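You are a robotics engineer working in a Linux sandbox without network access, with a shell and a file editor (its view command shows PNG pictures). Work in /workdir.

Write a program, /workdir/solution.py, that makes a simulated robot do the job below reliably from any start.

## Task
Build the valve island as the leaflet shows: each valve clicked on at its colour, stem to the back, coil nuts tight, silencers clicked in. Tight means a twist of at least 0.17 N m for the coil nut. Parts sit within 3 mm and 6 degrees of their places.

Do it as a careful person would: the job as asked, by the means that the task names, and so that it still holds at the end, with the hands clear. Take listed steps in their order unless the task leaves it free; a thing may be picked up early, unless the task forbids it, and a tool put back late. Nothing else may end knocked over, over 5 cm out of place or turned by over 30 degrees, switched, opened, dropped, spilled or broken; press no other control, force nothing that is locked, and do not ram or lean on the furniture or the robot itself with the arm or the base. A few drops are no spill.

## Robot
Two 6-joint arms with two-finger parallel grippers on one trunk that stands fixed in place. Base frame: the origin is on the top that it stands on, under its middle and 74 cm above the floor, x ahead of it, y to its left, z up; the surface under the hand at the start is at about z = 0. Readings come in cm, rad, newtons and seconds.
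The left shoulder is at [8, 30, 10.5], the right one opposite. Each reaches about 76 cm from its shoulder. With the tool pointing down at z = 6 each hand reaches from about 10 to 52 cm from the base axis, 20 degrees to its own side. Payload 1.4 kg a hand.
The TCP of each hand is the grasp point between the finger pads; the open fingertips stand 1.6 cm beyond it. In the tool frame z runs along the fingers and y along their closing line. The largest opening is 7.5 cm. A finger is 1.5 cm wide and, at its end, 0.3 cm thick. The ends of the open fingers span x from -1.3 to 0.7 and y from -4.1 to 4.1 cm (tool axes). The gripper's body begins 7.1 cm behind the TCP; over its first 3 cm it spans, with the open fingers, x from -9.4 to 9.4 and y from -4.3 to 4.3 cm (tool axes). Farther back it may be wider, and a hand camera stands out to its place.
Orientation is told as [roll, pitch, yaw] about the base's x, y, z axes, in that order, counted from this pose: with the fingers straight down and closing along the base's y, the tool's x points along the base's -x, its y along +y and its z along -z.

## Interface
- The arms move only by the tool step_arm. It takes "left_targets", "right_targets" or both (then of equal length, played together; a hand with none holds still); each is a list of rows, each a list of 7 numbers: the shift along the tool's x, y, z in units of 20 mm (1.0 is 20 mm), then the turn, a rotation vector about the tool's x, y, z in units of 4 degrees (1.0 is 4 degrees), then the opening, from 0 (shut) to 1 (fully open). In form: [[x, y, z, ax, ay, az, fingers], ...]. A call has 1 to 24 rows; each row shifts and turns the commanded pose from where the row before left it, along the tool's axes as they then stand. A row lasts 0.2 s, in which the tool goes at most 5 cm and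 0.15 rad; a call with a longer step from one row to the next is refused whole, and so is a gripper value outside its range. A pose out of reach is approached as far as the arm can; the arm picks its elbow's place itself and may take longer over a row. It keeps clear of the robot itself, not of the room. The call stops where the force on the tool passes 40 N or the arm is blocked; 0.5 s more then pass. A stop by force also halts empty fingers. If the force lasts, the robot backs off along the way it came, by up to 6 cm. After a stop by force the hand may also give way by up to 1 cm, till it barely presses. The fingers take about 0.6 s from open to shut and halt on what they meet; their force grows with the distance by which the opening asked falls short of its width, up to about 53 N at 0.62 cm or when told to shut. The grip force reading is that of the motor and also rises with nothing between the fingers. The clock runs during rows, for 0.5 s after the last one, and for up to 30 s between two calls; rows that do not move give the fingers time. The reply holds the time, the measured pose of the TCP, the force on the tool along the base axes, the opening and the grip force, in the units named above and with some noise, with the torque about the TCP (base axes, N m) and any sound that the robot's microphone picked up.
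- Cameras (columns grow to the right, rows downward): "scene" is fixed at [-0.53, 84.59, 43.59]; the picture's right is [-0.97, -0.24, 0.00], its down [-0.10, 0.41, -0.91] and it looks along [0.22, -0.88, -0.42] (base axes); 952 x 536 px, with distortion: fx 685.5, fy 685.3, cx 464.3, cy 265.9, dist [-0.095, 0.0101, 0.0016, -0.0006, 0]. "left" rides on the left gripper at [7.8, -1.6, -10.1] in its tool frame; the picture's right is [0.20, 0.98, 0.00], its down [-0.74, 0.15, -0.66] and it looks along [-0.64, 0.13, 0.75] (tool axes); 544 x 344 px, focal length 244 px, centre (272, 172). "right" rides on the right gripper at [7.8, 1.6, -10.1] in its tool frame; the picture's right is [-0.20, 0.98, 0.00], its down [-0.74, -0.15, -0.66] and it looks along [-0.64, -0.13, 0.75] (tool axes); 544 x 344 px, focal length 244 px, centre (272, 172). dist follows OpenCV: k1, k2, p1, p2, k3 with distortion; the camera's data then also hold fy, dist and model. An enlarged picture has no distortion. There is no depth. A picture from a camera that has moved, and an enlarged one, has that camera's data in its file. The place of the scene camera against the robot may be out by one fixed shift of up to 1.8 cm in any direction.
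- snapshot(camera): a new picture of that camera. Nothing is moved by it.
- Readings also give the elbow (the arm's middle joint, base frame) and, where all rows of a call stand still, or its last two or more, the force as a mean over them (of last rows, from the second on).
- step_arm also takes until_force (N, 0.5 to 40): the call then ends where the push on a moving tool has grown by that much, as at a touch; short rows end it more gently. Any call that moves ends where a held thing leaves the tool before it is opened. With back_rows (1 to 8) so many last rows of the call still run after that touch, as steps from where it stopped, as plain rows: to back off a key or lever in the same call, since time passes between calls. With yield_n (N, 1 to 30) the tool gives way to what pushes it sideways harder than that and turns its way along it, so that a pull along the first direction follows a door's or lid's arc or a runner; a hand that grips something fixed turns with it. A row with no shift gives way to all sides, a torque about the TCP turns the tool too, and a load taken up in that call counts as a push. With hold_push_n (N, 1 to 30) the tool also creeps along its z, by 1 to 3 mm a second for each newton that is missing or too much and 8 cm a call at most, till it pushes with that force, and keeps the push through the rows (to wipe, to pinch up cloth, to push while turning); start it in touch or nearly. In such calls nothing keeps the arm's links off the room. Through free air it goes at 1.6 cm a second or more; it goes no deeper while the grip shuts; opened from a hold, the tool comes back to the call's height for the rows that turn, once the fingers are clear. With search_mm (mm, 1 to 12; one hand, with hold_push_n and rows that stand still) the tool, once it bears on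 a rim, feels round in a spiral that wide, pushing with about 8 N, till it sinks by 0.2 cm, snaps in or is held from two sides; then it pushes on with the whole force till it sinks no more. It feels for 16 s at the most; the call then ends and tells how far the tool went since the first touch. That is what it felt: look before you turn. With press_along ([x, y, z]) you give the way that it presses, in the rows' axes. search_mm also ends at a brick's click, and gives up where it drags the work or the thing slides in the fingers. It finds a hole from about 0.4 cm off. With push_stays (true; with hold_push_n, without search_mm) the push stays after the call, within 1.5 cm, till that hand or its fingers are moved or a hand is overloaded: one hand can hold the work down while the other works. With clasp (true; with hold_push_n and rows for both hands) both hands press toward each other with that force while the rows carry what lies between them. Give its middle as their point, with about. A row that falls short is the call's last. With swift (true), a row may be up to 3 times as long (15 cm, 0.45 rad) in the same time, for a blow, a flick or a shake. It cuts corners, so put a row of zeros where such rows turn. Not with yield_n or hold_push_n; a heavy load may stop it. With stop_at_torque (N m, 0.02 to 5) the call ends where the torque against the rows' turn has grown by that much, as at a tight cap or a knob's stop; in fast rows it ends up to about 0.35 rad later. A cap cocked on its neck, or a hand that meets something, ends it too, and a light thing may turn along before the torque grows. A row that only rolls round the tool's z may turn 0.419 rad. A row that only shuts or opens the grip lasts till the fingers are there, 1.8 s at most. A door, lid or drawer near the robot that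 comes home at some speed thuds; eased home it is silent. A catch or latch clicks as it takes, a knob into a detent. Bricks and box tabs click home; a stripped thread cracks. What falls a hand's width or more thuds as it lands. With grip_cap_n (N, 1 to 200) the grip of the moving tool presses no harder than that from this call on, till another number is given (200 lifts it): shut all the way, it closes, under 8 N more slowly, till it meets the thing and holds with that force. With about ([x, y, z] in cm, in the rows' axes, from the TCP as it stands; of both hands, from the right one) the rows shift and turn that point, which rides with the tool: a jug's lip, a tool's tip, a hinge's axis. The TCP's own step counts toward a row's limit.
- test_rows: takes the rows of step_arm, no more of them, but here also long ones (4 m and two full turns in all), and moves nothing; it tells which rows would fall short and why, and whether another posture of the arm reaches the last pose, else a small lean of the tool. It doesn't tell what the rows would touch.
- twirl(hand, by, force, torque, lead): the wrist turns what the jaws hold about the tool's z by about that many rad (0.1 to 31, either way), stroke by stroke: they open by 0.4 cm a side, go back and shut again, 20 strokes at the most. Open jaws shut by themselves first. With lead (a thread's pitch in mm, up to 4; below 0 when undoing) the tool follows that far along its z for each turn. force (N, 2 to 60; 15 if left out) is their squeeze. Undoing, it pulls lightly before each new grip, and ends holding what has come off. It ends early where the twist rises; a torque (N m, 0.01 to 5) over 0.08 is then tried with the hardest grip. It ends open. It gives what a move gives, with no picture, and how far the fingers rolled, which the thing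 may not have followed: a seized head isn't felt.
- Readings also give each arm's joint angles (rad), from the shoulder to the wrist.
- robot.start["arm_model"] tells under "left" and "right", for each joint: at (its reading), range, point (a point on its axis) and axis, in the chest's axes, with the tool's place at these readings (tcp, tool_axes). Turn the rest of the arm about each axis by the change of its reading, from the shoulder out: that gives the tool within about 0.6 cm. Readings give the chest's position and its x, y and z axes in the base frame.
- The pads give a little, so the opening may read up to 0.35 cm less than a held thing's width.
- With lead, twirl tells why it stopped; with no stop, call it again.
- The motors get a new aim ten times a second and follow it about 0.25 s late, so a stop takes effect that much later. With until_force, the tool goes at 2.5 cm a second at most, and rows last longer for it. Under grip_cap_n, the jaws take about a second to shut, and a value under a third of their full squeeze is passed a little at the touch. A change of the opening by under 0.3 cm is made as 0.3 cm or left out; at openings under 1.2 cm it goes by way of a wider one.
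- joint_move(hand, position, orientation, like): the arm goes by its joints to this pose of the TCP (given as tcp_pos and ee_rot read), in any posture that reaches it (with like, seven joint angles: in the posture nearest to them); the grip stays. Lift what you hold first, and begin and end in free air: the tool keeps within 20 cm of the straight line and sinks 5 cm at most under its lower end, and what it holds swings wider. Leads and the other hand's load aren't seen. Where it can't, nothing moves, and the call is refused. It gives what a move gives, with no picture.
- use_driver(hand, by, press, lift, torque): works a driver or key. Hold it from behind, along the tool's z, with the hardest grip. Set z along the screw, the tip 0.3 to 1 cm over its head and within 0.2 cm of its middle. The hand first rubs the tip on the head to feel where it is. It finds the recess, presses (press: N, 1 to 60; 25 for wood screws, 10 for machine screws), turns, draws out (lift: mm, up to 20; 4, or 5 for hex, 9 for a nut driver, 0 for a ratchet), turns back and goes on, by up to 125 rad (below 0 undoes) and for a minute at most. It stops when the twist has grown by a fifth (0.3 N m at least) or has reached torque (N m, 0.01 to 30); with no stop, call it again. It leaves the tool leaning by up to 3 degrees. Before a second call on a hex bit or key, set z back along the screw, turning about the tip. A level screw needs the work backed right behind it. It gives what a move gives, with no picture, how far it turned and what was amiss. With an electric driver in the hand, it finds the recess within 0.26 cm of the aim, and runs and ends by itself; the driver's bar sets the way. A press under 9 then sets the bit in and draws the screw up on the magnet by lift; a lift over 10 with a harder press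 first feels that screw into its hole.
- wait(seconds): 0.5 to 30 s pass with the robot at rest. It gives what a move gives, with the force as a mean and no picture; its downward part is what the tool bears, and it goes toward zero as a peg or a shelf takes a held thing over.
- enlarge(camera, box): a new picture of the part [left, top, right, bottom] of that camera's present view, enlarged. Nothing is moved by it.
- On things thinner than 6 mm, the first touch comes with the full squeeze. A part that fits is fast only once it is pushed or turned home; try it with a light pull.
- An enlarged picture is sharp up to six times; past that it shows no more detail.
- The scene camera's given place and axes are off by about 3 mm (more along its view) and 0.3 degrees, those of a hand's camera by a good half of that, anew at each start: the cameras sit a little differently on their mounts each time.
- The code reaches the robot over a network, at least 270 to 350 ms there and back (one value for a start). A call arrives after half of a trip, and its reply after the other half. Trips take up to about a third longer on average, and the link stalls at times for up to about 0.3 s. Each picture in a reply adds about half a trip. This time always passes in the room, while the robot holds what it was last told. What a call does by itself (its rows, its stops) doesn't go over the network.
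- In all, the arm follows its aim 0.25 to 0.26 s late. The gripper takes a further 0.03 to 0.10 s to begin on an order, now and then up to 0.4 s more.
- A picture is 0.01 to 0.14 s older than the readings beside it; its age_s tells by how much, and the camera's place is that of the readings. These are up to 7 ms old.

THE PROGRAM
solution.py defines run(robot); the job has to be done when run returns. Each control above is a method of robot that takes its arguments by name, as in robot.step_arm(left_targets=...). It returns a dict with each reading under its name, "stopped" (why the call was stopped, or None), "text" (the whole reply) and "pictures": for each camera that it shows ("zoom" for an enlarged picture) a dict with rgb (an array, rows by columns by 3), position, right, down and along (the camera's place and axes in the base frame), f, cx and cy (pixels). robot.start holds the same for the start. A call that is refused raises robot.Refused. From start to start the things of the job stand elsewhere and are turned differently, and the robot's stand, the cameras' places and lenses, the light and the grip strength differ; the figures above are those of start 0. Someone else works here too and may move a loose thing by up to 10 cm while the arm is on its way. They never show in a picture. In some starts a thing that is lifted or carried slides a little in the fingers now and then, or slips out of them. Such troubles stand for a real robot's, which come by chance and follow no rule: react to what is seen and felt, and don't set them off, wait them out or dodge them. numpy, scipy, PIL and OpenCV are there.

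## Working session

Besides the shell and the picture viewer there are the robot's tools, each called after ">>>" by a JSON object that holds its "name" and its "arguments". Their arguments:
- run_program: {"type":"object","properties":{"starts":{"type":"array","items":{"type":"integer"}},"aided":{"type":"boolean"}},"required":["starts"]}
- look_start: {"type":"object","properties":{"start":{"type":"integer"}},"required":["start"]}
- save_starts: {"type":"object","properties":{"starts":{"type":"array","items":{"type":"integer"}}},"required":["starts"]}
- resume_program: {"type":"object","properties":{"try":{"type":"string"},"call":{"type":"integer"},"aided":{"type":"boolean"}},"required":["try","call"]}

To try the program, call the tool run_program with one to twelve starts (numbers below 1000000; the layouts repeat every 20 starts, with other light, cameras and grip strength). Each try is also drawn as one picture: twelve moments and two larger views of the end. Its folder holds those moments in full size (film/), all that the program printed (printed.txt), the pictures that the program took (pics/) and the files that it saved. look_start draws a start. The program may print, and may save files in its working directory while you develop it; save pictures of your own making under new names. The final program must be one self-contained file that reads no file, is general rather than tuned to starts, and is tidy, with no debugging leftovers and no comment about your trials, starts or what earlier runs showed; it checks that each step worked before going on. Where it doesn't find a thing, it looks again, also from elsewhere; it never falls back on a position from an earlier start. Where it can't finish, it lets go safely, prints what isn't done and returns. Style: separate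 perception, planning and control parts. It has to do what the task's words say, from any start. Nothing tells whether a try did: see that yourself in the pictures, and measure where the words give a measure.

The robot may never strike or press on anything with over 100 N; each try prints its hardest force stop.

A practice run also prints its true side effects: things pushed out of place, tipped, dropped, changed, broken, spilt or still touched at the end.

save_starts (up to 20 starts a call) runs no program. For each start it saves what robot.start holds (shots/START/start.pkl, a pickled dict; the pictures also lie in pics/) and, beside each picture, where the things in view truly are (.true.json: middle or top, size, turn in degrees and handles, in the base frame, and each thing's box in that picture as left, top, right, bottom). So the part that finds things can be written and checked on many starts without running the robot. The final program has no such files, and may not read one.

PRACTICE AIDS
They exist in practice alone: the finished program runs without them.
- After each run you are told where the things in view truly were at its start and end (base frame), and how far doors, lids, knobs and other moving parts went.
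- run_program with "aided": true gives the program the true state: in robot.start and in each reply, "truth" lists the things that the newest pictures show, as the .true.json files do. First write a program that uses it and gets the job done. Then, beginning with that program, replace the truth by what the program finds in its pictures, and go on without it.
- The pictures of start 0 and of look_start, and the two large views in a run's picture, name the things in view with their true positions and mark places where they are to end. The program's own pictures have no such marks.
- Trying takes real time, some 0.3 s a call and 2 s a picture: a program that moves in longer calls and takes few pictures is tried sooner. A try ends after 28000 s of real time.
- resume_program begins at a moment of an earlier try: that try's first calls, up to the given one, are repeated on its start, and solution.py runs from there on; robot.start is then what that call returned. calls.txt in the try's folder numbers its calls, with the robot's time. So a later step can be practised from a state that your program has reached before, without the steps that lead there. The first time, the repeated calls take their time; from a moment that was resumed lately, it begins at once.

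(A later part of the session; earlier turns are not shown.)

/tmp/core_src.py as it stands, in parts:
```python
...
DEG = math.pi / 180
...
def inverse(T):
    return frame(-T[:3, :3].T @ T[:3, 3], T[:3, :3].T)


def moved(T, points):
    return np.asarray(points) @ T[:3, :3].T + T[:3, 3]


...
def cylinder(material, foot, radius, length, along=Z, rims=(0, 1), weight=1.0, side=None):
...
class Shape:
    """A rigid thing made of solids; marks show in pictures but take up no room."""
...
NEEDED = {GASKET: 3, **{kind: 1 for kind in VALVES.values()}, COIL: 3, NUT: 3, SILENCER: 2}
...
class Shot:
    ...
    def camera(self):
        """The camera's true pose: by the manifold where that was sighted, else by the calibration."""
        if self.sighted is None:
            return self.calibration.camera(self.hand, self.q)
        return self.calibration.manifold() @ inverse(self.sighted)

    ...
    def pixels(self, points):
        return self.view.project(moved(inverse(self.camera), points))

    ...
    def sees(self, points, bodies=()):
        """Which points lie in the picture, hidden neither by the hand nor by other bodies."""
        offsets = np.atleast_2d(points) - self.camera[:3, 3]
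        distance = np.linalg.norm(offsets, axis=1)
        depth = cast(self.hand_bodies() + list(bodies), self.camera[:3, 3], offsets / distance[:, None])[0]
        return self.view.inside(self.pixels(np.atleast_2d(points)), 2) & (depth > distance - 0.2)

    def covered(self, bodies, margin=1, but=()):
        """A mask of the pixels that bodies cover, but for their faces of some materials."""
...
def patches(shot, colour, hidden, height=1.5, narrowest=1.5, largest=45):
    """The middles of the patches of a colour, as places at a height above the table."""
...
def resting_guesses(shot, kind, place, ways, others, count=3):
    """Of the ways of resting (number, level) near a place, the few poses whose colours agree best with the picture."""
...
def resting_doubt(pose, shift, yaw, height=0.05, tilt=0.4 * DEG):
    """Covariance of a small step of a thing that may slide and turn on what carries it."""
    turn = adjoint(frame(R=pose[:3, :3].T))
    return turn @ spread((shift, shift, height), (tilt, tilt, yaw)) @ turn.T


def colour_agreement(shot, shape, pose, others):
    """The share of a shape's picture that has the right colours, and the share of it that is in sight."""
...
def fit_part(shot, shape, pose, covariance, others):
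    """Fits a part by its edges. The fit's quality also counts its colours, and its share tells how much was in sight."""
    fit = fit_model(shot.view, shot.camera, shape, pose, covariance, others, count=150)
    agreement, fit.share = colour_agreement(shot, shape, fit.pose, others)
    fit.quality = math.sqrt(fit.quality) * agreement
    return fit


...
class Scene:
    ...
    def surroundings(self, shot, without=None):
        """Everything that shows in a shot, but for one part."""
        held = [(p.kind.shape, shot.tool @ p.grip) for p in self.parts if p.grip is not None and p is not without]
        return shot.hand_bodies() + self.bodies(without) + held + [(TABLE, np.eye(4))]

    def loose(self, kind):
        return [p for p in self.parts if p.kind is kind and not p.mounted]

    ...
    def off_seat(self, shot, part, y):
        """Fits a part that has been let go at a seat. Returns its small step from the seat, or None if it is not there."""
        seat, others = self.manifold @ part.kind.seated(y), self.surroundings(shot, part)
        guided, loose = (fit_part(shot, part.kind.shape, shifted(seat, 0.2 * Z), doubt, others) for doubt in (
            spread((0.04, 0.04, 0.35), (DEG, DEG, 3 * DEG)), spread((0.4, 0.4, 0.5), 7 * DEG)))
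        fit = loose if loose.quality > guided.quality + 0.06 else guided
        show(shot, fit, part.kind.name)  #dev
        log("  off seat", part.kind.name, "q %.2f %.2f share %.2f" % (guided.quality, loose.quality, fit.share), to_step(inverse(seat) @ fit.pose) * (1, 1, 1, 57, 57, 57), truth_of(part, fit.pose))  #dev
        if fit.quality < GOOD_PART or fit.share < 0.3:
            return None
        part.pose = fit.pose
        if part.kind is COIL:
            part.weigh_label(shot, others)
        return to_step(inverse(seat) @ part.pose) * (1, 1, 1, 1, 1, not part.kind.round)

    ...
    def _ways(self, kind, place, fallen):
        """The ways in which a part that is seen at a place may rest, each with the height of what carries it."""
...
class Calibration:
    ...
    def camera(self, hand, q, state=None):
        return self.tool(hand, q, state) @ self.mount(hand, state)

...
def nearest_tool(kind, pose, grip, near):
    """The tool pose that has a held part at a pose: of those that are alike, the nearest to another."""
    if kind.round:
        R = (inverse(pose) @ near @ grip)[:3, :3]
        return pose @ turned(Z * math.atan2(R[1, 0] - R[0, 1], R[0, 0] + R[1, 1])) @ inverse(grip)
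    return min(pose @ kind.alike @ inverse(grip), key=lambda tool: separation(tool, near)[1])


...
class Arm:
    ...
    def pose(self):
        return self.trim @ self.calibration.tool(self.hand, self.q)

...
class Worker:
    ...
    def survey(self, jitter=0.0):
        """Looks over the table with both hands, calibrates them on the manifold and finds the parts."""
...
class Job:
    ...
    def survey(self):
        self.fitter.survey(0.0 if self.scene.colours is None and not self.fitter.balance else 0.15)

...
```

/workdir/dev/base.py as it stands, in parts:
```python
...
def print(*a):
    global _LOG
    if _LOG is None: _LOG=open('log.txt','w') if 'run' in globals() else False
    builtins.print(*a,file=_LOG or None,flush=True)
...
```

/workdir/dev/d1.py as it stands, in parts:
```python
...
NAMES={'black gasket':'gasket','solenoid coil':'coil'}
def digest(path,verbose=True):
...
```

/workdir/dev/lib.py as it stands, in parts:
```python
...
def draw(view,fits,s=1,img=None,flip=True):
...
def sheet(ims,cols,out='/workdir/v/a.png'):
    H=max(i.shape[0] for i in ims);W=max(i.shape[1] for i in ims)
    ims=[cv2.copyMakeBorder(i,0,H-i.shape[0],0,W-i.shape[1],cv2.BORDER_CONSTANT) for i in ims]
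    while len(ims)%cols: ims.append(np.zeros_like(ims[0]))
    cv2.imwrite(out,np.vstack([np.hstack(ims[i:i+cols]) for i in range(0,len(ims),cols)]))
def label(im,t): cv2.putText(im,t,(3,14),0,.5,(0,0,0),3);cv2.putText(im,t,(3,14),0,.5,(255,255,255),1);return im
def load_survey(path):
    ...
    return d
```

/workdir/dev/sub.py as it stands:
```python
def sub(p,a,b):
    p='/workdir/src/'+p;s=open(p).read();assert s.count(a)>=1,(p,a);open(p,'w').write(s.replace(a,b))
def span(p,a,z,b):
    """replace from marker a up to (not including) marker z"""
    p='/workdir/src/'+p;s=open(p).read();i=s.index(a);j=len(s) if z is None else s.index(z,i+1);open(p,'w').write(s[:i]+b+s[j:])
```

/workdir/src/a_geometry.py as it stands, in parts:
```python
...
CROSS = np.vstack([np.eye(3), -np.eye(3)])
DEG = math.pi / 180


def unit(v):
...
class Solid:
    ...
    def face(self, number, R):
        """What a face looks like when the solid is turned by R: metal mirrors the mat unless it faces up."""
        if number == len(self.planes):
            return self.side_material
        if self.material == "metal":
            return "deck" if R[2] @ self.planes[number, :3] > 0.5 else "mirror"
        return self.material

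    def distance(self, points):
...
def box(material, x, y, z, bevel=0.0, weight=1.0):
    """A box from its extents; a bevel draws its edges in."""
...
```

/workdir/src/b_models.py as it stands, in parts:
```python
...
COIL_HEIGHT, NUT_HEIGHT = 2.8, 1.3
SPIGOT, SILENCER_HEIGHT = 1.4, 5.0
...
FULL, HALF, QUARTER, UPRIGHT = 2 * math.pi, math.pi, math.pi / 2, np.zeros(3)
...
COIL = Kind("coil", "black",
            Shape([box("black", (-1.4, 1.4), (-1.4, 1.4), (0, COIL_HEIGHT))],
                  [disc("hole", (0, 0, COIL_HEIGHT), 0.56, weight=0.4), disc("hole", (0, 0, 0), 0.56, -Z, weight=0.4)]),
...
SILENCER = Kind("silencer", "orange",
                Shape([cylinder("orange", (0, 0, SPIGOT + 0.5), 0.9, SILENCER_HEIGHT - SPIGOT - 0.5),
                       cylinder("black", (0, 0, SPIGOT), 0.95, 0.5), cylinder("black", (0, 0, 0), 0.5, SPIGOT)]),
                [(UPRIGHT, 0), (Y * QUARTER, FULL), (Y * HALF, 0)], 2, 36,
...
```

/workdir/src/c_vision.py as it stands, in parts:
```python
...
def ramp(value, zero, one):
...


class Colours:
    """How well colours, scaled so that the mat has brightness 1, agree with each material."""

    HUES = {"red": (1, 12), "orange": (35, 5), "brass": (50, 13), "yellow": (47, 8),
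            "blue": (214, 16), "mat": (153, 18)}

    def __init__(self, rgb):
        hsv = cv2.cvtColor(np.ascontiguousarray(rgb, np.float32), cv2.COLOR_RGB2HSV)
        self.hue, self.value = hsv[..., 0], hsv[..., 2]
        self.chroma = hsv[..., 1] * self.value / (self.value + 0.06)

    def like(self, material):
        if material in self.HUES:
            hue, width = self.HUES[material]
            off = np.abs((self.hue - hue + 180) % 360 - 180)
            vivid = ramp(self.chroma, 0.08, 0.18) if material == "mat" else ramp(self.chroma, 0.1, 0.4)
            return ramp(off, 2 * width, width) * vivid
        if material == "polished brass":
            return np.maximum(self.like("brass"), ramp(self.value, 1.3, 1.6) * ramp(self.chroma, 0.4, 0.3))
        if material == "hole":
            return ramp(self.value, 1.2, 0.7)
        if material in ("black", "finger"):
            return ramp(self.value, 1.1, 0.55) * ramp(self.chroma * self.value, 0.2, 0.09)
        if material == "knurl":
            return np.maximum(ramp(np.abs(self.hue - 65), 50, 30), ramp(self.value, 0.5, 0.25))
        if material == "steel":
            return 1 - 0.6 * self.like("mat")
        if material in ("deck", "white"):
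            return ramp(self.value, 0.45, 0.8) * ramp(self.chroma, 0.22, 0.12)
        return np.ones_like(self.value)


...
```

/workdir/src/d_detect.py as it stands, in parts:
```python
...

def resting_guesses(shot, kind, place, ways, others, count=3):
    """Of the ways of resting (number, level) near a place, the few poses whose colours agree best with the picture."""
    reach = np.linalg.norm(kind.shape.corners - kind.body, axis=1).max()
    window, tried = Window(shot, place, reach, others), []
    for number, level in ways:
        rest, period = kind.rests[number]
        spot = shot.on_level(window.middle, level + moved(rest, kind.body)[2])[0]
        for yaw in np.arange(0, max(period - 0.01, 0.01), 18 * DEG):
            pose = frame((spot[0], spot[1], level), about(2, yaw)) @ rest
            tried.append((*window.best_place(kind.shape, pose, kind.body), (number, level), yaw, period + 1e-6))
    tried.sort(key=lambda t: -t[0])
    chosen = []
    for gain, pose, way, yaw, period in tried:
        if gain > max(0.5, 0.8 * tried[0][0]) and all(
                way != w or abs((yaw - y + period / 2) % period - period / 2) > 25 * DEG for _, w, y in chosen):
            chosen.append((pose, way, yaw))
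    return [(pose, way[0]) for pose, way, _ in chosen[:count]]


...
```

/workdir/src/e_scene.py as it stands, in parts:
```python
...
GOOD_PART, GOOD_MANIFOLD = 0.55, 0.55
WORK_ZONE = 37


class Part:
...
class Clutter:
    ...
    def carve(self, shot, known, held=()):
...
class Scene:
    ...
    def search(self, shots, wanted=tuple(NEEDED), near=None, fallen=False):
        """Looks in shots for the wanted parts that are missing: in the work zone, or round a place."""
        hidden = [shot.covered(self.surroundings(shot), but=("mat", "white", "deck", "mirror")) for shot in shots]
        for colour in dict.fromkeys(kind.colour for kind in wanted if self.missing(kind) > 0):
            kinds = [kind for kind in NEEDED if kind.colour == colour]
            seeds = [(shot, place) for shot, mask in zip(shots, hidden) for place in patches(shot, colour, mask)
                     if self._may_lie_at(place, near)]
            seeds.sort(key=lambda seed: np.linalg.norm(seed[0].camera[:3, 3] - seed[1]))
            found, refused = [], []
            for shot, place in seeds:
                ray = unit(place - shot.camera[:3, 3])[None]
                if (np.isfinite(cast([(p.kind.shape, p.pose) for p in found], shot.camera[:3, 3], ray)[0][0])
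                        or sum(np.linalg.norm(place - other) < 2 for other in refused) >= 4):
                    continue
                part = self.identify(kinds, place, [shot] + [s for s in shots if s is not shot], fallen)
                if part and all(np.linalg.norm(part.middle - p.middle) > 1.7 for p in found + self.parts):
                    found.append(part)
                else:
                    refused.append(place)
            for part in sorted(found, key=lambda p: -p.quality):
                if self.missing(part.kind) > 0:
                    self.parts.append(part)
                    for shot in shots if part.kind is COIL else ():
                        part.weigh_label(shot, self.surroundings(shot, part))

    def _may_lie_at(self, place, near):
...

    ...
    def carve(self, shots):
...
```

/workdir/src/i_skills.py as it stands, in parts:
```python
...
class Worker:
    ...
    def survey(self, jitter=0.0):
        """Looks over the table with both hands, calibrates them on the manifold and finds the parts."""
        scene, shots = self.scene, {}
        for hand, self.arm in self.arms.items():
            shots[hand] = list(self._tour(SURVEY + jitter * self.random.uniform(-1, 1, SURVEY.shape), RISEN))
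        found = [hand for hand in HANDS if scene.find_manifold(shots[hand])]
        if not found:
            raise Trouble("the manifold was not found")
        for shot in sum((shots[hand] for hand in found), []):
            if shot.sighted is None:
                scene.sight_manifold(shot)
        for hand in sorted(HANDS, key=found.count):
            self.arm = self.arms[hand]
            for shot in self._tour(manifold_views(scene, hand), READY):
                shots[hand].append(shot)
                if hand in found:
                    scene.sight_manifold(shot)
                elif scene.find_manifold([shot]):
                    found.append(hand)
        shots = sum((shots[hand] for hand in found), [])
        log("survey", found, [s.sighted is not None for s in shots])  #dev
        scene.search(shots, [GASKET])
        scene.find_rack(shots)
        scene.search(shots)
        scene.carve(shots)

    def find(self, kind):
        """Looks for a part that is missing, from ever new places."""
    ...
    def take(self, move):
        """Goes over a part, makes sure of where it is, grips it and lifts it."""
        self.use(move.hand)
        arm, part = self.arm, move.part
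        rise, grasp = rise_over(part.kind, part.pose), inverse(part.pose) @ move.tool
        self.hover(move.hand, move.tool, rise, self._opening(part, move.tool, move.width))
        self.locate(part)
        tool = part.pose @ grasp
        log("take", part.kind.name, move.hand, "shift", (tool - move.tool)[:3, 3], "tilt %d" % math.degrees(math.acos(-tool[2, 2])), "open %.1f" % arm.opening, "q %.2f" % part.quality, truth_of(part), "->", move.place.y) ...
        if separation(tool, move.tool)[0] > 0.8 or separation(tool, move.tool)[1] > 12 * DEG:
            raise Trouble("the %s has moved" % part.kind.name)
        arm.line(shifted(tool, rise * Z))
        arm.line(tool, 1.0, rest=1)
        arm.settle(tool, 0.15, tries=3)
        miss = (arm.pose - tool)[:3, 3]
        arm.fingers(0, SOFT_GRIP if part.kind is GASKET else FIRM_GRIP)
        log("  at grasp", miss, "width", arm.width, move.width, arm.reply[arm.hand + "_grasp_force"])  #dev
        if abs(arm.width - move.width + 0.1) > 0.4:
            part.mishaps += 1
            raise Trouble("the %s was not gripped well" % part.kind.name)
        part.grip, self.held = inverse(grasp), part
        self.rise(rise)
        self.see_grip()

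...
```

View /workdir/v/a.png

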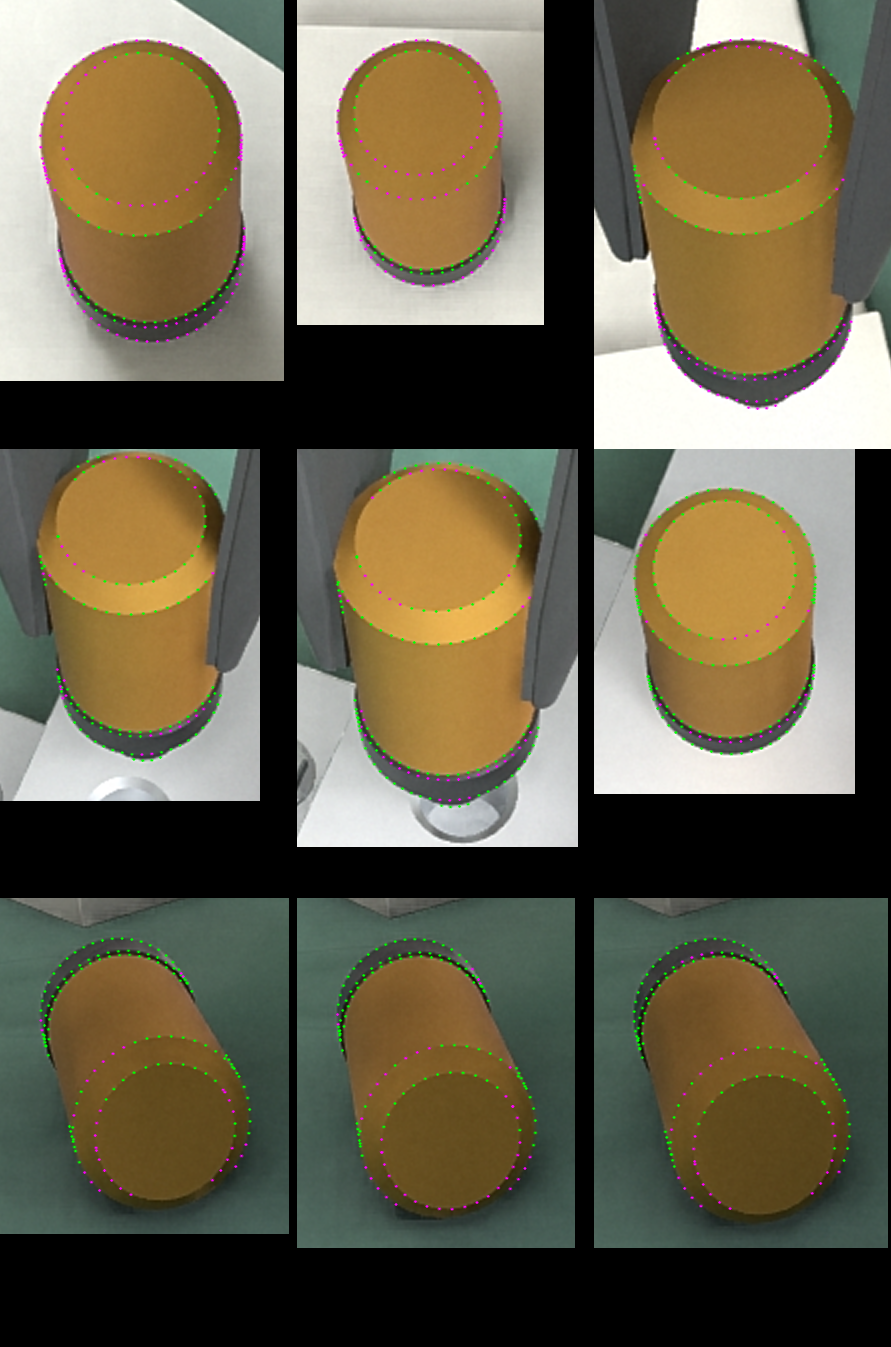

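```bash
cd /workdir/dev; cat > /tmp/ed.py <<'E'
import sys;sys.path.insert(0,'/workdir/dev')
from sub import *
sub('b_models.py','''Shape([cylinder("orange", (0, 0, SPIGOT + 0.5), 0.9, SILENCER_HEIGHT - SPIGOT - 0.5),
                       cylinder("black", (0, 0, SPIGOT), 0.95, 0.5), cylinder("black", (0, 0, 0), 0.5, SPIGOT)]),''',
'''Shape([cylinder("orange", (0, 0, SPIGOT + 0.57), 0.9, SILENCER_HEIGHT - SPIGOT - 0.77),
                       cylinder("orange", (0, 0, SILENCER_HEIGHT - 0.2), 0.7, 0.199, rims=(1,), weight=0.5),
                       cylinder("black", (0, 0, SPIGOT), 0.95, 0.57, rims=(0,)), cylinder("black", (0, 0, 0), 0.5, SPIGOT)]),''')
sub('c_vision.py','"orange": (35, 5)','"orange": (37, 5)')
sub('i_skills.py','''        tool = part.pose @ grasp
''','''        tool = nearest_tool(part.kind, part.pose, inverse(grasp), move.tool)
''')
E
python /tmp/ed.py; cat d1.py; python d1.py '../runs/01[03]_start*/survey.pkl' 2>&1 | tail -60
```

```text
from lib import *
NAMES={'black gasket':'gasket','solenoid coil':'coil'}
def digest(path,verbose=True):
    d=load_survey(path);cal=Calibration(d['start']);sc=Scene(cal);t=[time.time()]
    shots=[Shot(s['pic'],s['h'],s['width'],cal) for s in d['shots']]
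    ok=[]
    for h in HANDS:
        S=[s for s in shots if s.hand==h]
        if sc.find_manifold(S):
            ok+=S
            for s in S:
                if s.sighted is None: sc.sight_manifold(s)
    t.append(time.time())
    sc.search(ok,[GASKET]);sc.find_rack(ok);sc.search(ok);t.append(time.time());sc.carve(ok);t.append(time.time())
    truth={}
    for s in d['shots']:
        for o in s['truth'] or []: truth[(o['name'],tuple(o['centre']))]=o
    print(path[8:-11],'shots',len(ok),'sighted',sum(s.sighted is not None for s in shots),'man',cal.state[:3],'rack',None if sc.rack is None else sc.rack[:2,3],'t',np.diff(t).round(1),'missing',{k.name:sc.missing(k) for k in NEEDED if sc.missing(k)})
    out=[]
    for p in sc.parts:
        c=moved(p.pose,p.kind.shape.middle)
        o=min((o for o in truth.values() if NAMES.get(o['name'],o['name'])==p.kind.name),key=lambda o:np.linalg.norm(c-o['centre']))
        x=''
        if p.kind is COIL: x=' lab%s %d'%(p.label.round(1),wrap(math.atan2(p.pose[1,0],p.pose[0,0])-(o['yaw']+90)*DEG)/DEG)
        out.append('%s %.2f e%.2f%s'%(p.kind.name[:6],p.quality,np.linalg.norm(c-o['centre']),x))
    if verbose: print("   "," | ".join(o.split(" lab")[0] for o in out))
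    return sc,ok
if __name__=='__main__':
  ims=[]
  for path in sorted(glob.glob(sys.argv[1])):
    sc,shots=digest(path)
    H=sc.clutter.heights();im=cv2.applyColorMap(np.uint8(np.clip(H*9+(H>0)*30,0,255)),cv2.COLORMAP_JET);im=cv2.resize(im,None,fx=2,fy=2,interpolation=0)
    for s,T in sc.bodies():
        for so in s.solids: cv2.polylines(im,[cv2.convexHull(np.int32((moved(T,so.corners)[:,:2]-FIELD_LOW)[:,::-1]*4+1))],True,(255,255,255))
    ims.append(label(im[::-1,::-1].copy(),path[8:-11]))
  sheet(ims,3)
010_start0 shots 7 sighted 4 man [24.198 12.375 -0.002] rack [43.109 17.406] t [1.8 8.5 0.5] missing {'coil': 1}
    gasket 0.74 e0.49 | coil 0.70 e0.47 | gasket 0.68 e0.30 | gasket 0.68 e0.36 | red va 0.83 e0.46 | yellow 0.83 e0.25 | blue v 0.88 e0.50 | coil 0.56 e14.93 | coil n 0.84 e0.42 | coil n 0.81 e0.18 | coil n 0.78 e0.08 | silenc 0.75 e0.48 | silenc 0.72 e0.25
013_start10 shots 14 sighted 6 man [24.39   7.955  0.006] rack [43.428 13.   ] t [ 2.4 12.2  0.8] missing {}
    coil 0.92 e0.32 | coil 0.90 e0.06 | gasket 0.75 e0.35 | gasket 0.74 e0.36 | gasket 0.72 e0.31 | coil 0.65 e0.52 | red va 0.77 e0.31 | yellow 0.83 e0.21 | blue v 0.88 e0.22 | coil n 0.84 e0.25 | coil n 0.81 e0.28 | coil n 0.80 e0.27 | silenc 0.75 e0.37 | silenc 0.60 e0.29
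013_start13 shots 14 sighted 5 man [29.065 -2.149 -0.   ] rack [48.098  2.835] t [ 2.2 11.   0.7] missing {'silencer': 1}
    coil 0.88 e0.12 | coil 0.85 e0.08 | gasket 0.75 e0.32 | gasket 0.72 e0.26 | gasket 0.72 e0.25 | coil 0.69 e0.44 | red va 0.84 e0.15 | yellow 0.76 e0.31 | blue v 0.84 e0.21 | coil n 0.82 e0.15 | coil n 0.75 e0.12 | coil n 0.75 e0.39 | silenc 0.74 e0.26
013_start16 shots 14 sighted 6 man [29.132  7.95  -0.003] rack [48.104 12.888] t [ 1.6 13.6  0.6] missing {'coil nut': 1}
    coil 0.90 e0.18 | coil 0.87 e0.35 | gasket 0.76 e0.22 | coil 0.72 e0.19 | gasket 0.69 e0.20 | gasket 0.68 e0.31 | red va 0.80 e0.15 | yellow 0.79 e0.17 | blue v 0.81 e0.19 | coil n 0.78 e0.30 | coil n 0.77 e0.11 | silenc 0.76 e0.09 | silenc 0.65 e0.27
013_start19 shots 14 sighted 6 man [29.432 -2.146  0.002] rack [48.183  2.912] t [ 1.9 14.3  0.7] missing {}
    coil 0.93 e0.15 | coil 0.92 e0.20 | gasket 0.74 e0.07 | coil 0.72 e0.12 | gasket 0.69 e0.23 | gasket 0.69 e0.25 | red va 0.85 e0.24 | yellow 0.65 e0.03 | blue v 0.88 e0.22 | coil n 0.83 e0.27 | coil n 0.80 e0.15 | coil n 0.76 e0.19 | silenc 0.69 e0.19 | silenc 0.64 e0.30
013_start5 shots 14 sighted 6 man [24.505 -7.372 -0.005] rack [43.596 -2.399] t [ 2.1 14.8  0.7] missing {'silencer': 1}
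    coil 0.84 e0.46 | coil 0.75 e0.33 | gasket 0.74 e0.43 | gasket 0.73 e0.43 | gasket 0.72 e0.44 | coil 0.71 e0.41 | red va 0.75 e0.32 | yellow 0.74 e0.28 | blue v 0.82 e0.44 | coil n 0.74 e0.14 | coil n 0.73 e0.25 | coil n 0.72 e0.43 | silenc 0.71 e0.46
013_start8 shots 14 sighted 6 man [29.05   7.815  0.001] rack [47.81  12.919] t [ 1.9 15.2  0.7] missing {}
    coil 0.92 e0.22 | coil 0.90 e0.17 | coil 0.78 e0.26 | gasket 0.72 e0.49 | gasket 0.71 e0.45 | gasket 0.70 e0.44 | red va 0.78 e0.17 | yellow 0.79 e0.17 | blue v 0.84 e0.18 | coil n 0.84 e0.17 | coil n 0.81 e0.14 | coil n 0.77 e0.12 | silenc 0.81 e0.27 | silenc 0.69 e0.41
```

```bash
cd /workdir/dev; cat > d5.py <<'E'
from d1 import *
import lib
name=sys.argv[1];ims=[]
for path in sys.argv[2:]:
    d=load_survey(glob.glob('../runs/'+path+'/survey.pkl')[0])
    sc,shots=digest(glob.glob('../runs/'+path+'/survey.pkl')[0],False)
    truth={}
    for s in d['shots']:
        for o in s['truth'] or []: truth[(o['name'],tuple(o['centre']))]=o
    kind=[k for k in NEEDED if k.name==name][0]
    for (n,c),o in truth.items():
        if NAMES.get(n,n)!=name: continue
        p=min(sc.loose(kind),key=lambda p:np.linalg.norm(p.middle-c));found=np.linalg.norm(p.middle-c)<1.5
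        if found and p.quality>.66: continue
        print(c,o['tilt'],o['yaw'],found)
        if found: sc.parts.remove(p)
        for s in sorted(shots,key=lambda s:np.linalg.norm(s.camera[:3,3]-c)):
            if not s.sees(np.array(c,float))[0]: continue
            hid=s.covered(sc.surroundings(s),but=("mat", "white", "deck", "mirror"))
            seeds=[q for q in patches(s,kind.colour,hid) if np.linalg.norm(s.pixels(q)-s.pixels(np.array(c)))<25]
            G=resting_guesses(s,kind,np.array(c),sc._ways(kind,np.array(c),False),sc.surroundings(s)[:-1],1)
            fits=[fit_part(s,kind.shape,T,resting_doubt(T,.25,7*DEG),sc.surroundings(s)) for T,_ in G]
            im=draw(s.view,fits,4,flip=False);px=(s.pixels(np.array(c))*4).astype(int)+100;im=cv2.copyMakeBorder(im,100,100,100,100,0)[px[1]-90:px[1]+90,px[0]-90:px[0]+90].copy()
            ims.append(label(im,'%s %d %s'%(path[-2:],len(seeds),' '.join('%.2f %.2f'%(f.quality,colour_agreement(s,kind.shape,f.pose,sc.surroundings(s))[0]) for f in fits))))
sheet(ims,7)
E
python d5.py silencer 013_start5 013_start13 013_start10
```

```text
013_start5 shots 14 sighted 6 man [24.505 -7.372 -0.005] rack [43.596 -2.399] t [ 1.9 14.3  0.7] missing {'silencer': 1}
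(43.2, -14.2, 2.9) 0 -90.0 False
013_start13 shots 14 sighted 5 man [29.065 -2.149 -0.   ] rack [48.098  2.835] t [ 2.3 10.7  0.7] missing {'silencer': 1}
(48.2, -14.2, 2.9) 0 -90.0 False
013_start10 shots 14 sighted 6 man [24.39   7.955  0.006] rack [43.428 13.   ] t [ 2.6 13.2  0.7] missing {}
(37.6, -14.6, 0.9) 91 -110.0 True
```

View /workdir/v/a.png

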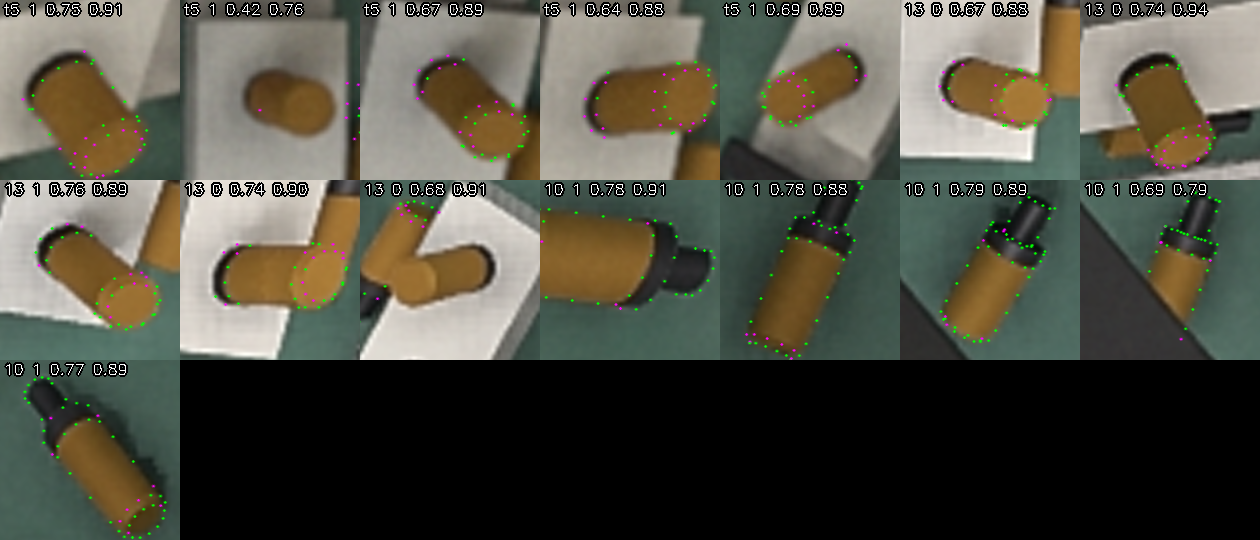

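```bash
cd /workdir/dev; cat > d6.py <<'E'
from d1 import *
_id=Scene.identify;_j=Scene._judge
def idf(self,kinds,place,shots,fallen,without=None):
    r=_id(self,kinds,place,shots,fallen,without)
    if kinds[0].colour==sys.argv[1]: print('identify',place,self._ways(kinds[0],place,fallen),r and (r.quality,r.middle))
    return r
def j(self,kind,pose,shots,without=None):
    r=_j(self,kind,pose,shots,without)
    if kind.colour==sys.argv[1]: print('    judge',kind.name,moved(pose,kind.body),'up %.1f'%pose[2,2],'%.2f'%r[0],moved(r[1],kind.body))
    return r
Scene.identify=idf;Scene._judge=j
digest(glob.glob('../runs/'+sys.argv[2]+'/survey.pkl')[0])
E
python d6.py orange 013_start5; python d6.py brass 013_start16; grep -A16 'start 16$' ../layouts.txt | grep nut
```

```text
identify [37.451 24.67   1.5  ] [(1, 0.0)] None
identify [37.464 24.151  1.5  ] [(1, 0.0)] None
identify [43.228 12.678  1.5  ] [(1, 0.0)] None
identify [42.628 13.078  1.5  ] [(1, 0.0)] None
identify [42.672 13.675  1.5  ] [(1, 0.0)] None
identify [43.4 12.9  1.5] [(1, 0.0)] None
    judge silencer [ 47.224 -17.107   0.94 ] up 0.0 0.71 [ 47.304 -17.2     0.919]
    judge silencer [ 47.224 -17.107   0.94 ] up 0.0 0.42 [ 47.334 -17.107   0.944]
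identify [ 45.025 -15.007   1.5  ] [(0, 0.4), (1, 0.0)] (np.float64(0.7072443315022184), array([ 47.304, -17.2  ,   0.919]))
identify [ 3.4   16.543  1.5  ] [(1, 0.0)] None
    judge silencer [ 46.146 -12.49    0.94 ] up 0.0 0.34 [ 45.969 -12.442   0.93 ]
    judge silencer [ 46.745 -11.389   0.94 ] up 0.0 0.00 [ 46.56  -11.575   0.912]
    judge silencer [ 46.146 -12.49    0.94 ] up 0.0 0.00 [ 45.991 -12.494   0.931]
identify [ 45.995 -12.758   1.5  ] [(0, 0.4), (1, 0.0)] None
identify [ 3.793 16.123  1.5  ] [(1, 0.0)] None
    judge silencer [ 44.396 -12.425   0.94 ] up 0.0 0.00 [ 43.503 -12.587   0.927]
    judge silencer [ 43.93  -12.102   0.94 ] up 0.0 0.00 [ 44.195 -12.291   0.934]
identify [ 44.3 -12.4   1.5] [(0, 0.4), (1, 0.0)] None
identify [ 4.2 16.2  1.5] [(1, 0.0)] None
identify [ 3.566 16.875  1.5  ] [(1, 0.0)] None
013_start5 shots 14 sighted 6 man [24.505 -7.372 -0.005] rack [43.596 -2.399] t [ 2.  14.1  0.8] missing {'silencer': 1}
    coil 0.84 e0.46 | coil 0.75 e0.33 | gasket 0.74 e0.43 | gasket 0.73 e0.43 | gasket 0.72 e0.44 | coil 0.71 e0.41 | red va 0.75 e0.32 | yellow 0.74 e0.28 | blue v 0.82 e0.44 | coil n 0.74 e0.14 | coil n 0.73 e0.25 | coil n 0.72 e0.43 | silenc 0.71 e0.46
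    judge coil nut [39.636 25.782  0.65 ] up 1.0 0.78 [39.486 25.486  0.647]
identify [39.206 25.622  1.5  ] [(0, 0.0)] (np.float64(0.7754332141798191), array([39.486, 25.486,  0.647]))
    judge coil nut [40.183 21.167  0.65 ] up 1.0 0.00 [40.183 21.167  0.65 ]
identify [38.03 20.49  1.5 ] [(0, 0.0)] None
    judge coil nut [22.327 19.394  0.65 ] up 1.0 0.77 [22.216 19.293  0.646]
identify [22.146 19.311  1.5  ] [(0, 0.0)] (np.float64(0.7725441301056897), array([22.216, 19.293,  0.646]))
    judge coil nut [40.944 36.226  0.65 ] up 1.0 0.00 [41.002 36.412  0.654]
identify [42.834 35.8    1.5  ] [(0, 0.0)] None
    judge coil nut [42.497 36.039  0.65 ] up 1.0 0.00 [42.519 36.425  0.65 ]
identify [40.389 36.     1.5  ] [(0, 0.0)] None
identify [37.933 20.76   1.5  ] [(0, 0.0)] None
    judge coil nut [ 11.583 -20.935   0.65 ] up 1.0 0.00 [ 11.48  -21.282   0.654]
identify [ 10.6 -20.4   1.5] [(0, 0.0)] None
    judge coil nut [ 45.386 -20.75    0.65 ] up 1.0 0.00 [ 45.494 -20.296   0.659]
identify [ 44.662 -21.238   1.5  ] [(0, 0.0)] None
    judge coil nut [53.176 35.896  0.65 ] up 1.0 0.00 [52.676 35.483  0.642]
identify [50.8 36.   1.5] [(0, 0.0)] None
identify [39.392 19.855  1.5  ] [(0, 0.0)] None
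    judge coil nut [ 40.871 -20.528   0.65 ] up 1.0 0.00 [ 40.684 -20.945   0.653]
identify [ 41.9 -20.    1.5] [(0, 0.0)] None
    judge coil nut [21.852 36.177  0.65 ] up 1.0 0.00 [21.661 36.452  0.653]
identify [21.752 35.996  1.5  ] [(0, 0.0)] None
identify [37.412 20.231  1.5  ] [(0, 0.0)] None
    judge coil nut [56.207 35.948  0.65 ] up 1.0 0.00 [55.746 35.582  0.637]
identify [54.515 36.     1.5  ] [(0, 0.0)] None
identify [ 42.1 -19.4   1.5] [(0, 0.0)] None
identify [15.068 35.331  1.5  ] [(0, 0.0)] None
    judge coil nut [ 12.903 -20.127   0.65 ] up 1.0 0.00 [ 12.7  -20.39   0.66]
identify [ 14.4 -19.2   1.5] [(0, 0.0)] None
    judge coil nut [ 50.739 -10.566   0.65 ] up 1.0 0.37 [ 50.609 -10.483   0.646]
identify [ 50.369 -10.315   1.5  ] [(0, 0.0)] None
    judge coil nut [ 51.107 -10.458   0.65 ] up 1.0 0.39 [ 51.13  -10.273   0.646]
identify [ 50.653 -10.469   1.5  ] [(0, 0.0)] None
    judge coil nut [56.056  5.697  0.65 ] up 1.0 0.00 [56.021  5.911  0.649]
identify [53.103  3.874  1.5  ] [(0, 0.0)] None
identify [ 16.746 -19.634   1.5  ] [(0, 0.0)] None
identify [  1.7 -20.2   1.5] [(0, 0.0)] None
    judge coil nut [ 45.239 -20.261   0.65 ] up 1.0 0.00 [ 45.342 -19.787   0.658]
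identify [ 43.  -20.8   1.5] [(0, 0.0)] None
    judge coil nut [55.838  5.819  0.65 ] up 1.0 0.00 [56.003  5.823  0.654]
identify [53.29   3.988  1.5  ] [(0, 0.0)] None
    judge coil nut [ 51.443 -10.698   0.65 ] up 1.0 0.40 [ 51.222 -10.426   0.643]
identify [ 50.711 -10.852   1.5  ] [(0, 0.0)] None
    judge coil nut [53.449 35.918  0.65 ] up 1.0 0.00 [53.688 36.175  0.657]
identify [52.015 35.768  1.5  ] [(0, 0.0)] None
    judge coil nut [11.451 36.497  0.65 ] up 1.0 0.00 [11.301 36.938  0.658]
identify [13.6 36.   1.5] [(0, 0.0)] None
    judge coil nut [ 56.783 -20.503   0.65 ] up 1.0 0.00 [ 56.931 -21.037   0.661]
identify [ 54.721 -20.051   1.5  ] [(0, 0.0)] None
    judge coil nut [ 51.92  -10.922   0.65 ] up 1.0 0.33 [ 51.777 -11.039   0.645]
identify [ 51.497 -10.887   1.5  ] [(0, 0.0)] None
identify [  9.4 -19.6   1.5] [(0, 0.0)] None
    judge coil nut [56.03   6.332  0.65 ] up 1.0 0.00 [55.907  6.489  0.65 ]
identify [53.629  3.98   1.5  ] [(0, 0.0)] None
    judge coil nut [ 55.759 -20.256   0.65 ] up 1.0 0.00 [ 55.512 -20.676   0.65 ]
identify [ 54.704 -19.534   1.5  ] [(0, 0.0)] None
    judge coil nut [56.528  1.463  0.65 ] up 1.0 0.29 [55.782  1.424  0.617]
identify [53.162  4.668  1.5  ] [(0, 0.0)] None
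    judge coil nut [55.209 36.38   0.65 ] up 1.0 0.00 [55.065 37.001  0.66 ]
identify [53.251 35.797  1.5  ] [(0, 0.0)] None
    judge coil nut [ 0.24  36.226  0.65 ] up 1.0 0.00 [-0.065 35.796  0.658]
identify [ 0.455 36.165  1.5  ] [(0, 0.0)] None
    judge coil nut [  2.244 -20.703   0.65 ] up 1.0 0.00 [  2.15  -20.71    0.654]
identify [  1.5 -21.2   1.5] [(0, 0.0)] None
013_start16 shots 14 sighted 6 man [29.132  7.95  -0.003] rack [48.104 12.888] t [ 1.7 14.5  0.8] missing {'coil nut': 1}
    coil 0.90 e0.18 | coil 0.87 e0.35 | gasket 0.76 e0.22 | coil 0.72 e0.19 | gasket 0.69 e0.20 | gasket 0.68 e0.31 | red va 0.80 e0.15 | yellow 0.79 e0.17 | blue v 0.81 e0.19 | coil n 0.78 e0.30 | coil n 0.77 e0.11 | silenc 0.76 e0.09 | silenc 0.65 e0.27
   coil nut [22.2, 19.2, 0.7] [2.4, 2.4, 1.3] -92.0 0 
   coil nut [27.4, 27.4, 0.7] [2.4, 2.4, 1.3] 75.0 0 
   coil nut [39.4, 25.2, 0.7] [2.4, 2.4, 1.3] 80.0 0 
```

```bash
cd /workdir/dev; python d5.py "coil nut" 013_start16;  cp ../v/a.png ../v/b.png; python d5.py "coil" 010_start0 013_start10; python - <<'E'
import cv2,numpy as np
a=cv2.imread('/workdir/v/a.png');b=cv2.imread('/workdir/v/b.png');cv2.imwrite('/workdir/v/a.png',np.vstack([b,a]))
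E
```

```text
013_start16 shots 14 sighted 6 man [29.132  7.95  -0.003] rack [48.104 12.888] t [ 1.7 14.4  0.7] missing {'coil nut': 1}
(27.4, 27.4, 0.7) 0 75.0 False
010_start0 shots 7 sighted 4 man [24.198 12.375 -0.002] rack [43.109 17.406] t [2.  9.3 0.5] missing {'coil': 1}
(15.9, -12.4, 1.4) 0 -139.0 False
(15.8, -4.1, 1.4) 0 40.0 False
013_start10 shots 14 sighted 6 man [24.39   7.955  0.006] rack [43.428 13.   ] t [ 2.3 13.3  0.8] missing {}
(11.4, -9.3, 1.4) 0 -30.0 True
```

View /workdir/v/a.png

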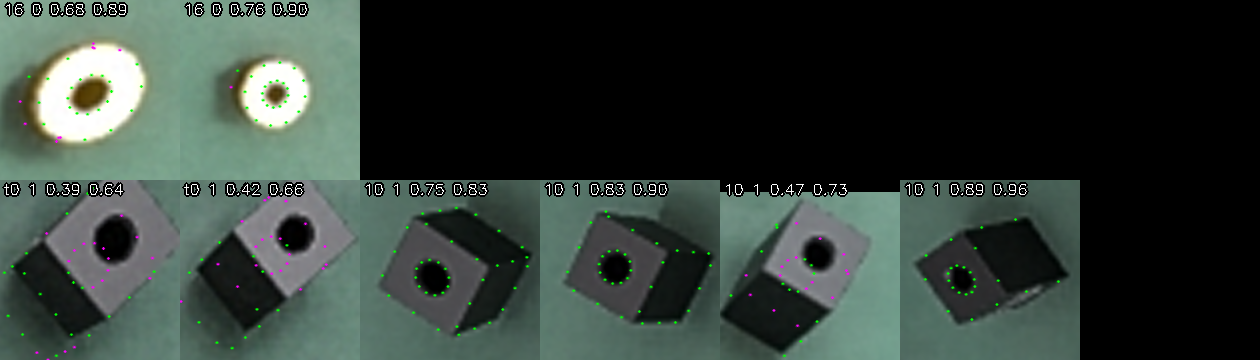

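```bash
cd /workdir/dev; cat > /tmp/ed.py <<'E'
import sys;sys.path.insert(0,'/workdir/dev')
from sub import *
sub('a_geometry.py','''        """What a face looks like when the solid is turned by R: metal mirrors the mat unless it faces up."""
        if number == len(self.planes):
            return self.side_material
        if self.material == "metal":
            return "deck" if R[2] @ self.planes[number, :3] > 0.5 else "mirror"
        return self.material
''','''        """What a face looks like when the solid is turned by R: shiny ones mirror the mat, or from above the light."""
        if number == len(self.planes):
            return self.side_material
        if self.material in SHINY:
            return SHINY[self.material][int(R[2] @ self.planes[number, :3] > 0.5)]
        return self.material
''')
sub('a_geometry.py','''DEG = math.pi / 180
''','''DEG = math.pi / 180
SHINY = {"metal": ("mirror", "deck"), "black plastic": ("black", "sheen")}
''')
sub('b_models.py','Shape([box("black", (-1.4, 1.4), (-1.4, 1.4), (0, COIL_HEIGHT))],','Shape([box("black plastic", (-1.4, 1.4), (-1.4, 1.4), (0, COIL_HEIGHT))],')
sub('c_vision.py','''        if material == "knurl":
''','''        if material == "sheen":
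            return np.maximum(self.like("black"), ramp(self.value, 1.9, 1.4) * ramp(self.chroma, 0.22, 0.15))
        if material == "knurl":
''')
sub('e_scene.py','''            seeds = [(shot, place) for shot, mask in zip(shots, hidden) for place in patches(shot, colour, mask)
                     if self._may_lie_at(place, near)]
''','''            seeds = [(shot, place) for shot, mask in zip(shots, hidden) for look in LOOKS.get(colour, [colour])
                     for place in patches(shot, look, mask) if self._may_lie_at(place, near)]
''')
sub('e_scene.py','''WORK_ZONE = 37
''','''WORK_ZONE = 37
LOOKS = {"brass": ["brass", "glare"]}
''')
sub('c_vision.py','''            return np.maximum(self.like("brass"), ramp(self.value, 1.3, 1.6) * ramp(self.chroma, 0.4, 0.3))
''','''            return np.maximum(self.like("brass"), self.like("glare"))
        if material == "glare":
            return ramp(self.value, 1.3, 1.6) * ramp(self.chroma, 0.4, 0.3)
''')
sub('i_skills.py','''        scene.search(shots)
        scene.carve(shots)

    def find''','''        for _ in range(2):
            scene.search(shots)
        scene.carve(shots)

    def find''')
sub('d_detect.py','''        if gain > max(0.5, 0.8 * tried[0][0]) and all(
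                way != w or abs((yaw - y + period / 2) % period - period / 2) > 25 * DEG for _, w, y in chosen):
            chosen.append((pose, way, yaw))
''','''        apart = [abs((yaw - y + period / 2) % period - period / 2) for _, w, y in chosen if w == way]
        if gain > max(0.5, (0.8 if apart else 0.6) * tried[0][0]) and min(apart, default=HALF) > 25 * DEG:
            chosen.append((pose, way, yaw))
''')
sub('d_detect.py','def resting_guesses(shot, kind, place, ways, others, count=3):','def resting_guesses(shot, kind, place, ways, others, count=4):')
E
python /tmp/ed.py; sed -i 's/sc.search(ok);t.append/sc.search(ok);sc.search(ok);t.append/' d1.py; python d1.py '../runs/01[03]_start*/survey.pkl' 2>&1 | tail -60
```

```text
010_start0 shots 7 sighted 4 man [24.198 12.375 -0.002] rack [43.109 17.406] t [ 2.2 10.7  0.5] missing {'coil': 1}
    coil 0.94 e0.45 | coil 0.93 e0.48 | gasket 0.74 e0.49 | gasket 0.68 e0.30 | gasket 0.68 e0.36 | red va 0.83 e0.46 | yellow 0.83 e0.25 | blue v 0.88 e0.50 | coil n 0.84 e0.42 | coil n 0.81 e0.18 | coil n 0.78 e0.08 | silenc 0.75 e0.48 | silenc 0.72 e0.25
013_start10 shots 14 sighted 6 man [24.39   7.955  0.006] rack [43.428 13.   ] t [ 2.8 15.   0.8] missing {}
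    coil 0.93 e0.32 | coil 0.90 e0.06 | coil 0.80 e0.42 | gasket 0.75 e0.35 | gasket 0.74 e0.36 | gasket 0.72 e0.31 | red va 0.77 e0.31 | yellow 0.83 e0.21 | blue v 0.88 e0.22 | coil n 0.84 e0.25 | coil n 0.81 e0.28 | coil n 0.80 e0.27 | silenc 0.75 e0.37 | silenc 0.60 e0.29
013_start13 shots 14 sighted 5 man [29.065 -2.149 -0.   ] rack [48.098  2.835] t [ 2.2 13.5  0.8] missing {}
    coil 0.92 e0.15 | coil 0.91 e0.08 | coil 0.88 e0.12 | gasket 0.75 e0.32 | gasket 0.72 e0.26 | gasket 0.72 e0.25 | red va 0.84 e0.15 | yellow 0.76 e0.31 | blue v 0.84 e0.21 | coil n 0.79 e0.14 | coil n 0.75 e0.12 | coil n 0.75 e0.39 | silenc 0.74 e0.26 | silenc 0.69 e0.10
013_start16 shots 14 sighted 6 man [29.132  7.95  -0.003] rack [48.104 12.888] t [ 1.8 16.8  0.8] missing {}
    coil 0.90 e0.18 | coil 0.84 e0.17 | coil 0.83 e0.14 | gasket 0.76 e0.22 | gasket 0.69 e0.20 | gasket 0.68 e0.31 | red va 0.80 e0.15 | yellow 0.79 e0.17 | blue v 0.81 e0.19 | coil n 0.78 e0.30 | coil n 0.77 e0.11 | coil n 0.71 e0.15 | silenc 0.76 e0.09 | silenc 0.65 e0.27
013_start19 shots 14 sighted 6 man [29.432 -2.146  0.002] rack [48.183  2.912] t [ 2.1 16.3  0.8] missing {}
    coil 0.93 e0.15 | coil 0.92 e0.10 | coil 0.92 e0.20 | gasket 0.74 e0.07 | gasket 0.69 e0.23 | gasket 0.69 e0.25 | red va 0.85 e0.24 | yellow 0.65 e0.03 | blue v 0.88 e0.22 | coil n 0.83 e0.27 | coil n 0.80 e0.15 | coil n 0.76 e0.19 | silenc 0.69 e0.19 | silenc 0.64 e0.30
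013_start5 shots 14 sighted 6 man [24.505 -7.372 -0.005] rack [43.596 -2.399] t [ 2.  16.   0.7] missing {}
    coil 0.91 e0.46 | coil 0.90 e0.35 | coil 0.89 e0.32 | gasket 0.74 e0.43 | gasket 0.73 e0.43 | gasket 0.72 e0.44 | red va 0.75 e0.32 | yellow 0.74 e0.28 | blue v 0.82 e0.44 | coil n 0.74 e0.14 | coil n 0.73 e0.25 | coil n 0.72 e0.43 | silenc 0.72 e0.45 | silenc 0.71 e0.46
013_start8 shots 14 sighted 6 man [29.05   7.815  0.001] rack [47.81  12.919] t [ 1.8 16.6  0.7] missing {}
    coil 0.94 e0.26 | coil 0.93 e0.21 | coil 0.90 e0.17 | gasket 0.72 e0.49 | gasket 0.71 e0.45 | gasket 0.70 e0.44 | red va 0.78 e0.17 | yellow 0.79 e0.17 | blue v 0.84 e0.18 | coil n 0.84 e0.17 | coil n 0.81 e0.14 | coil n 0.77 e0.12 | silenc 0.81 e0.27 | silenc 0.69 e0.41
```

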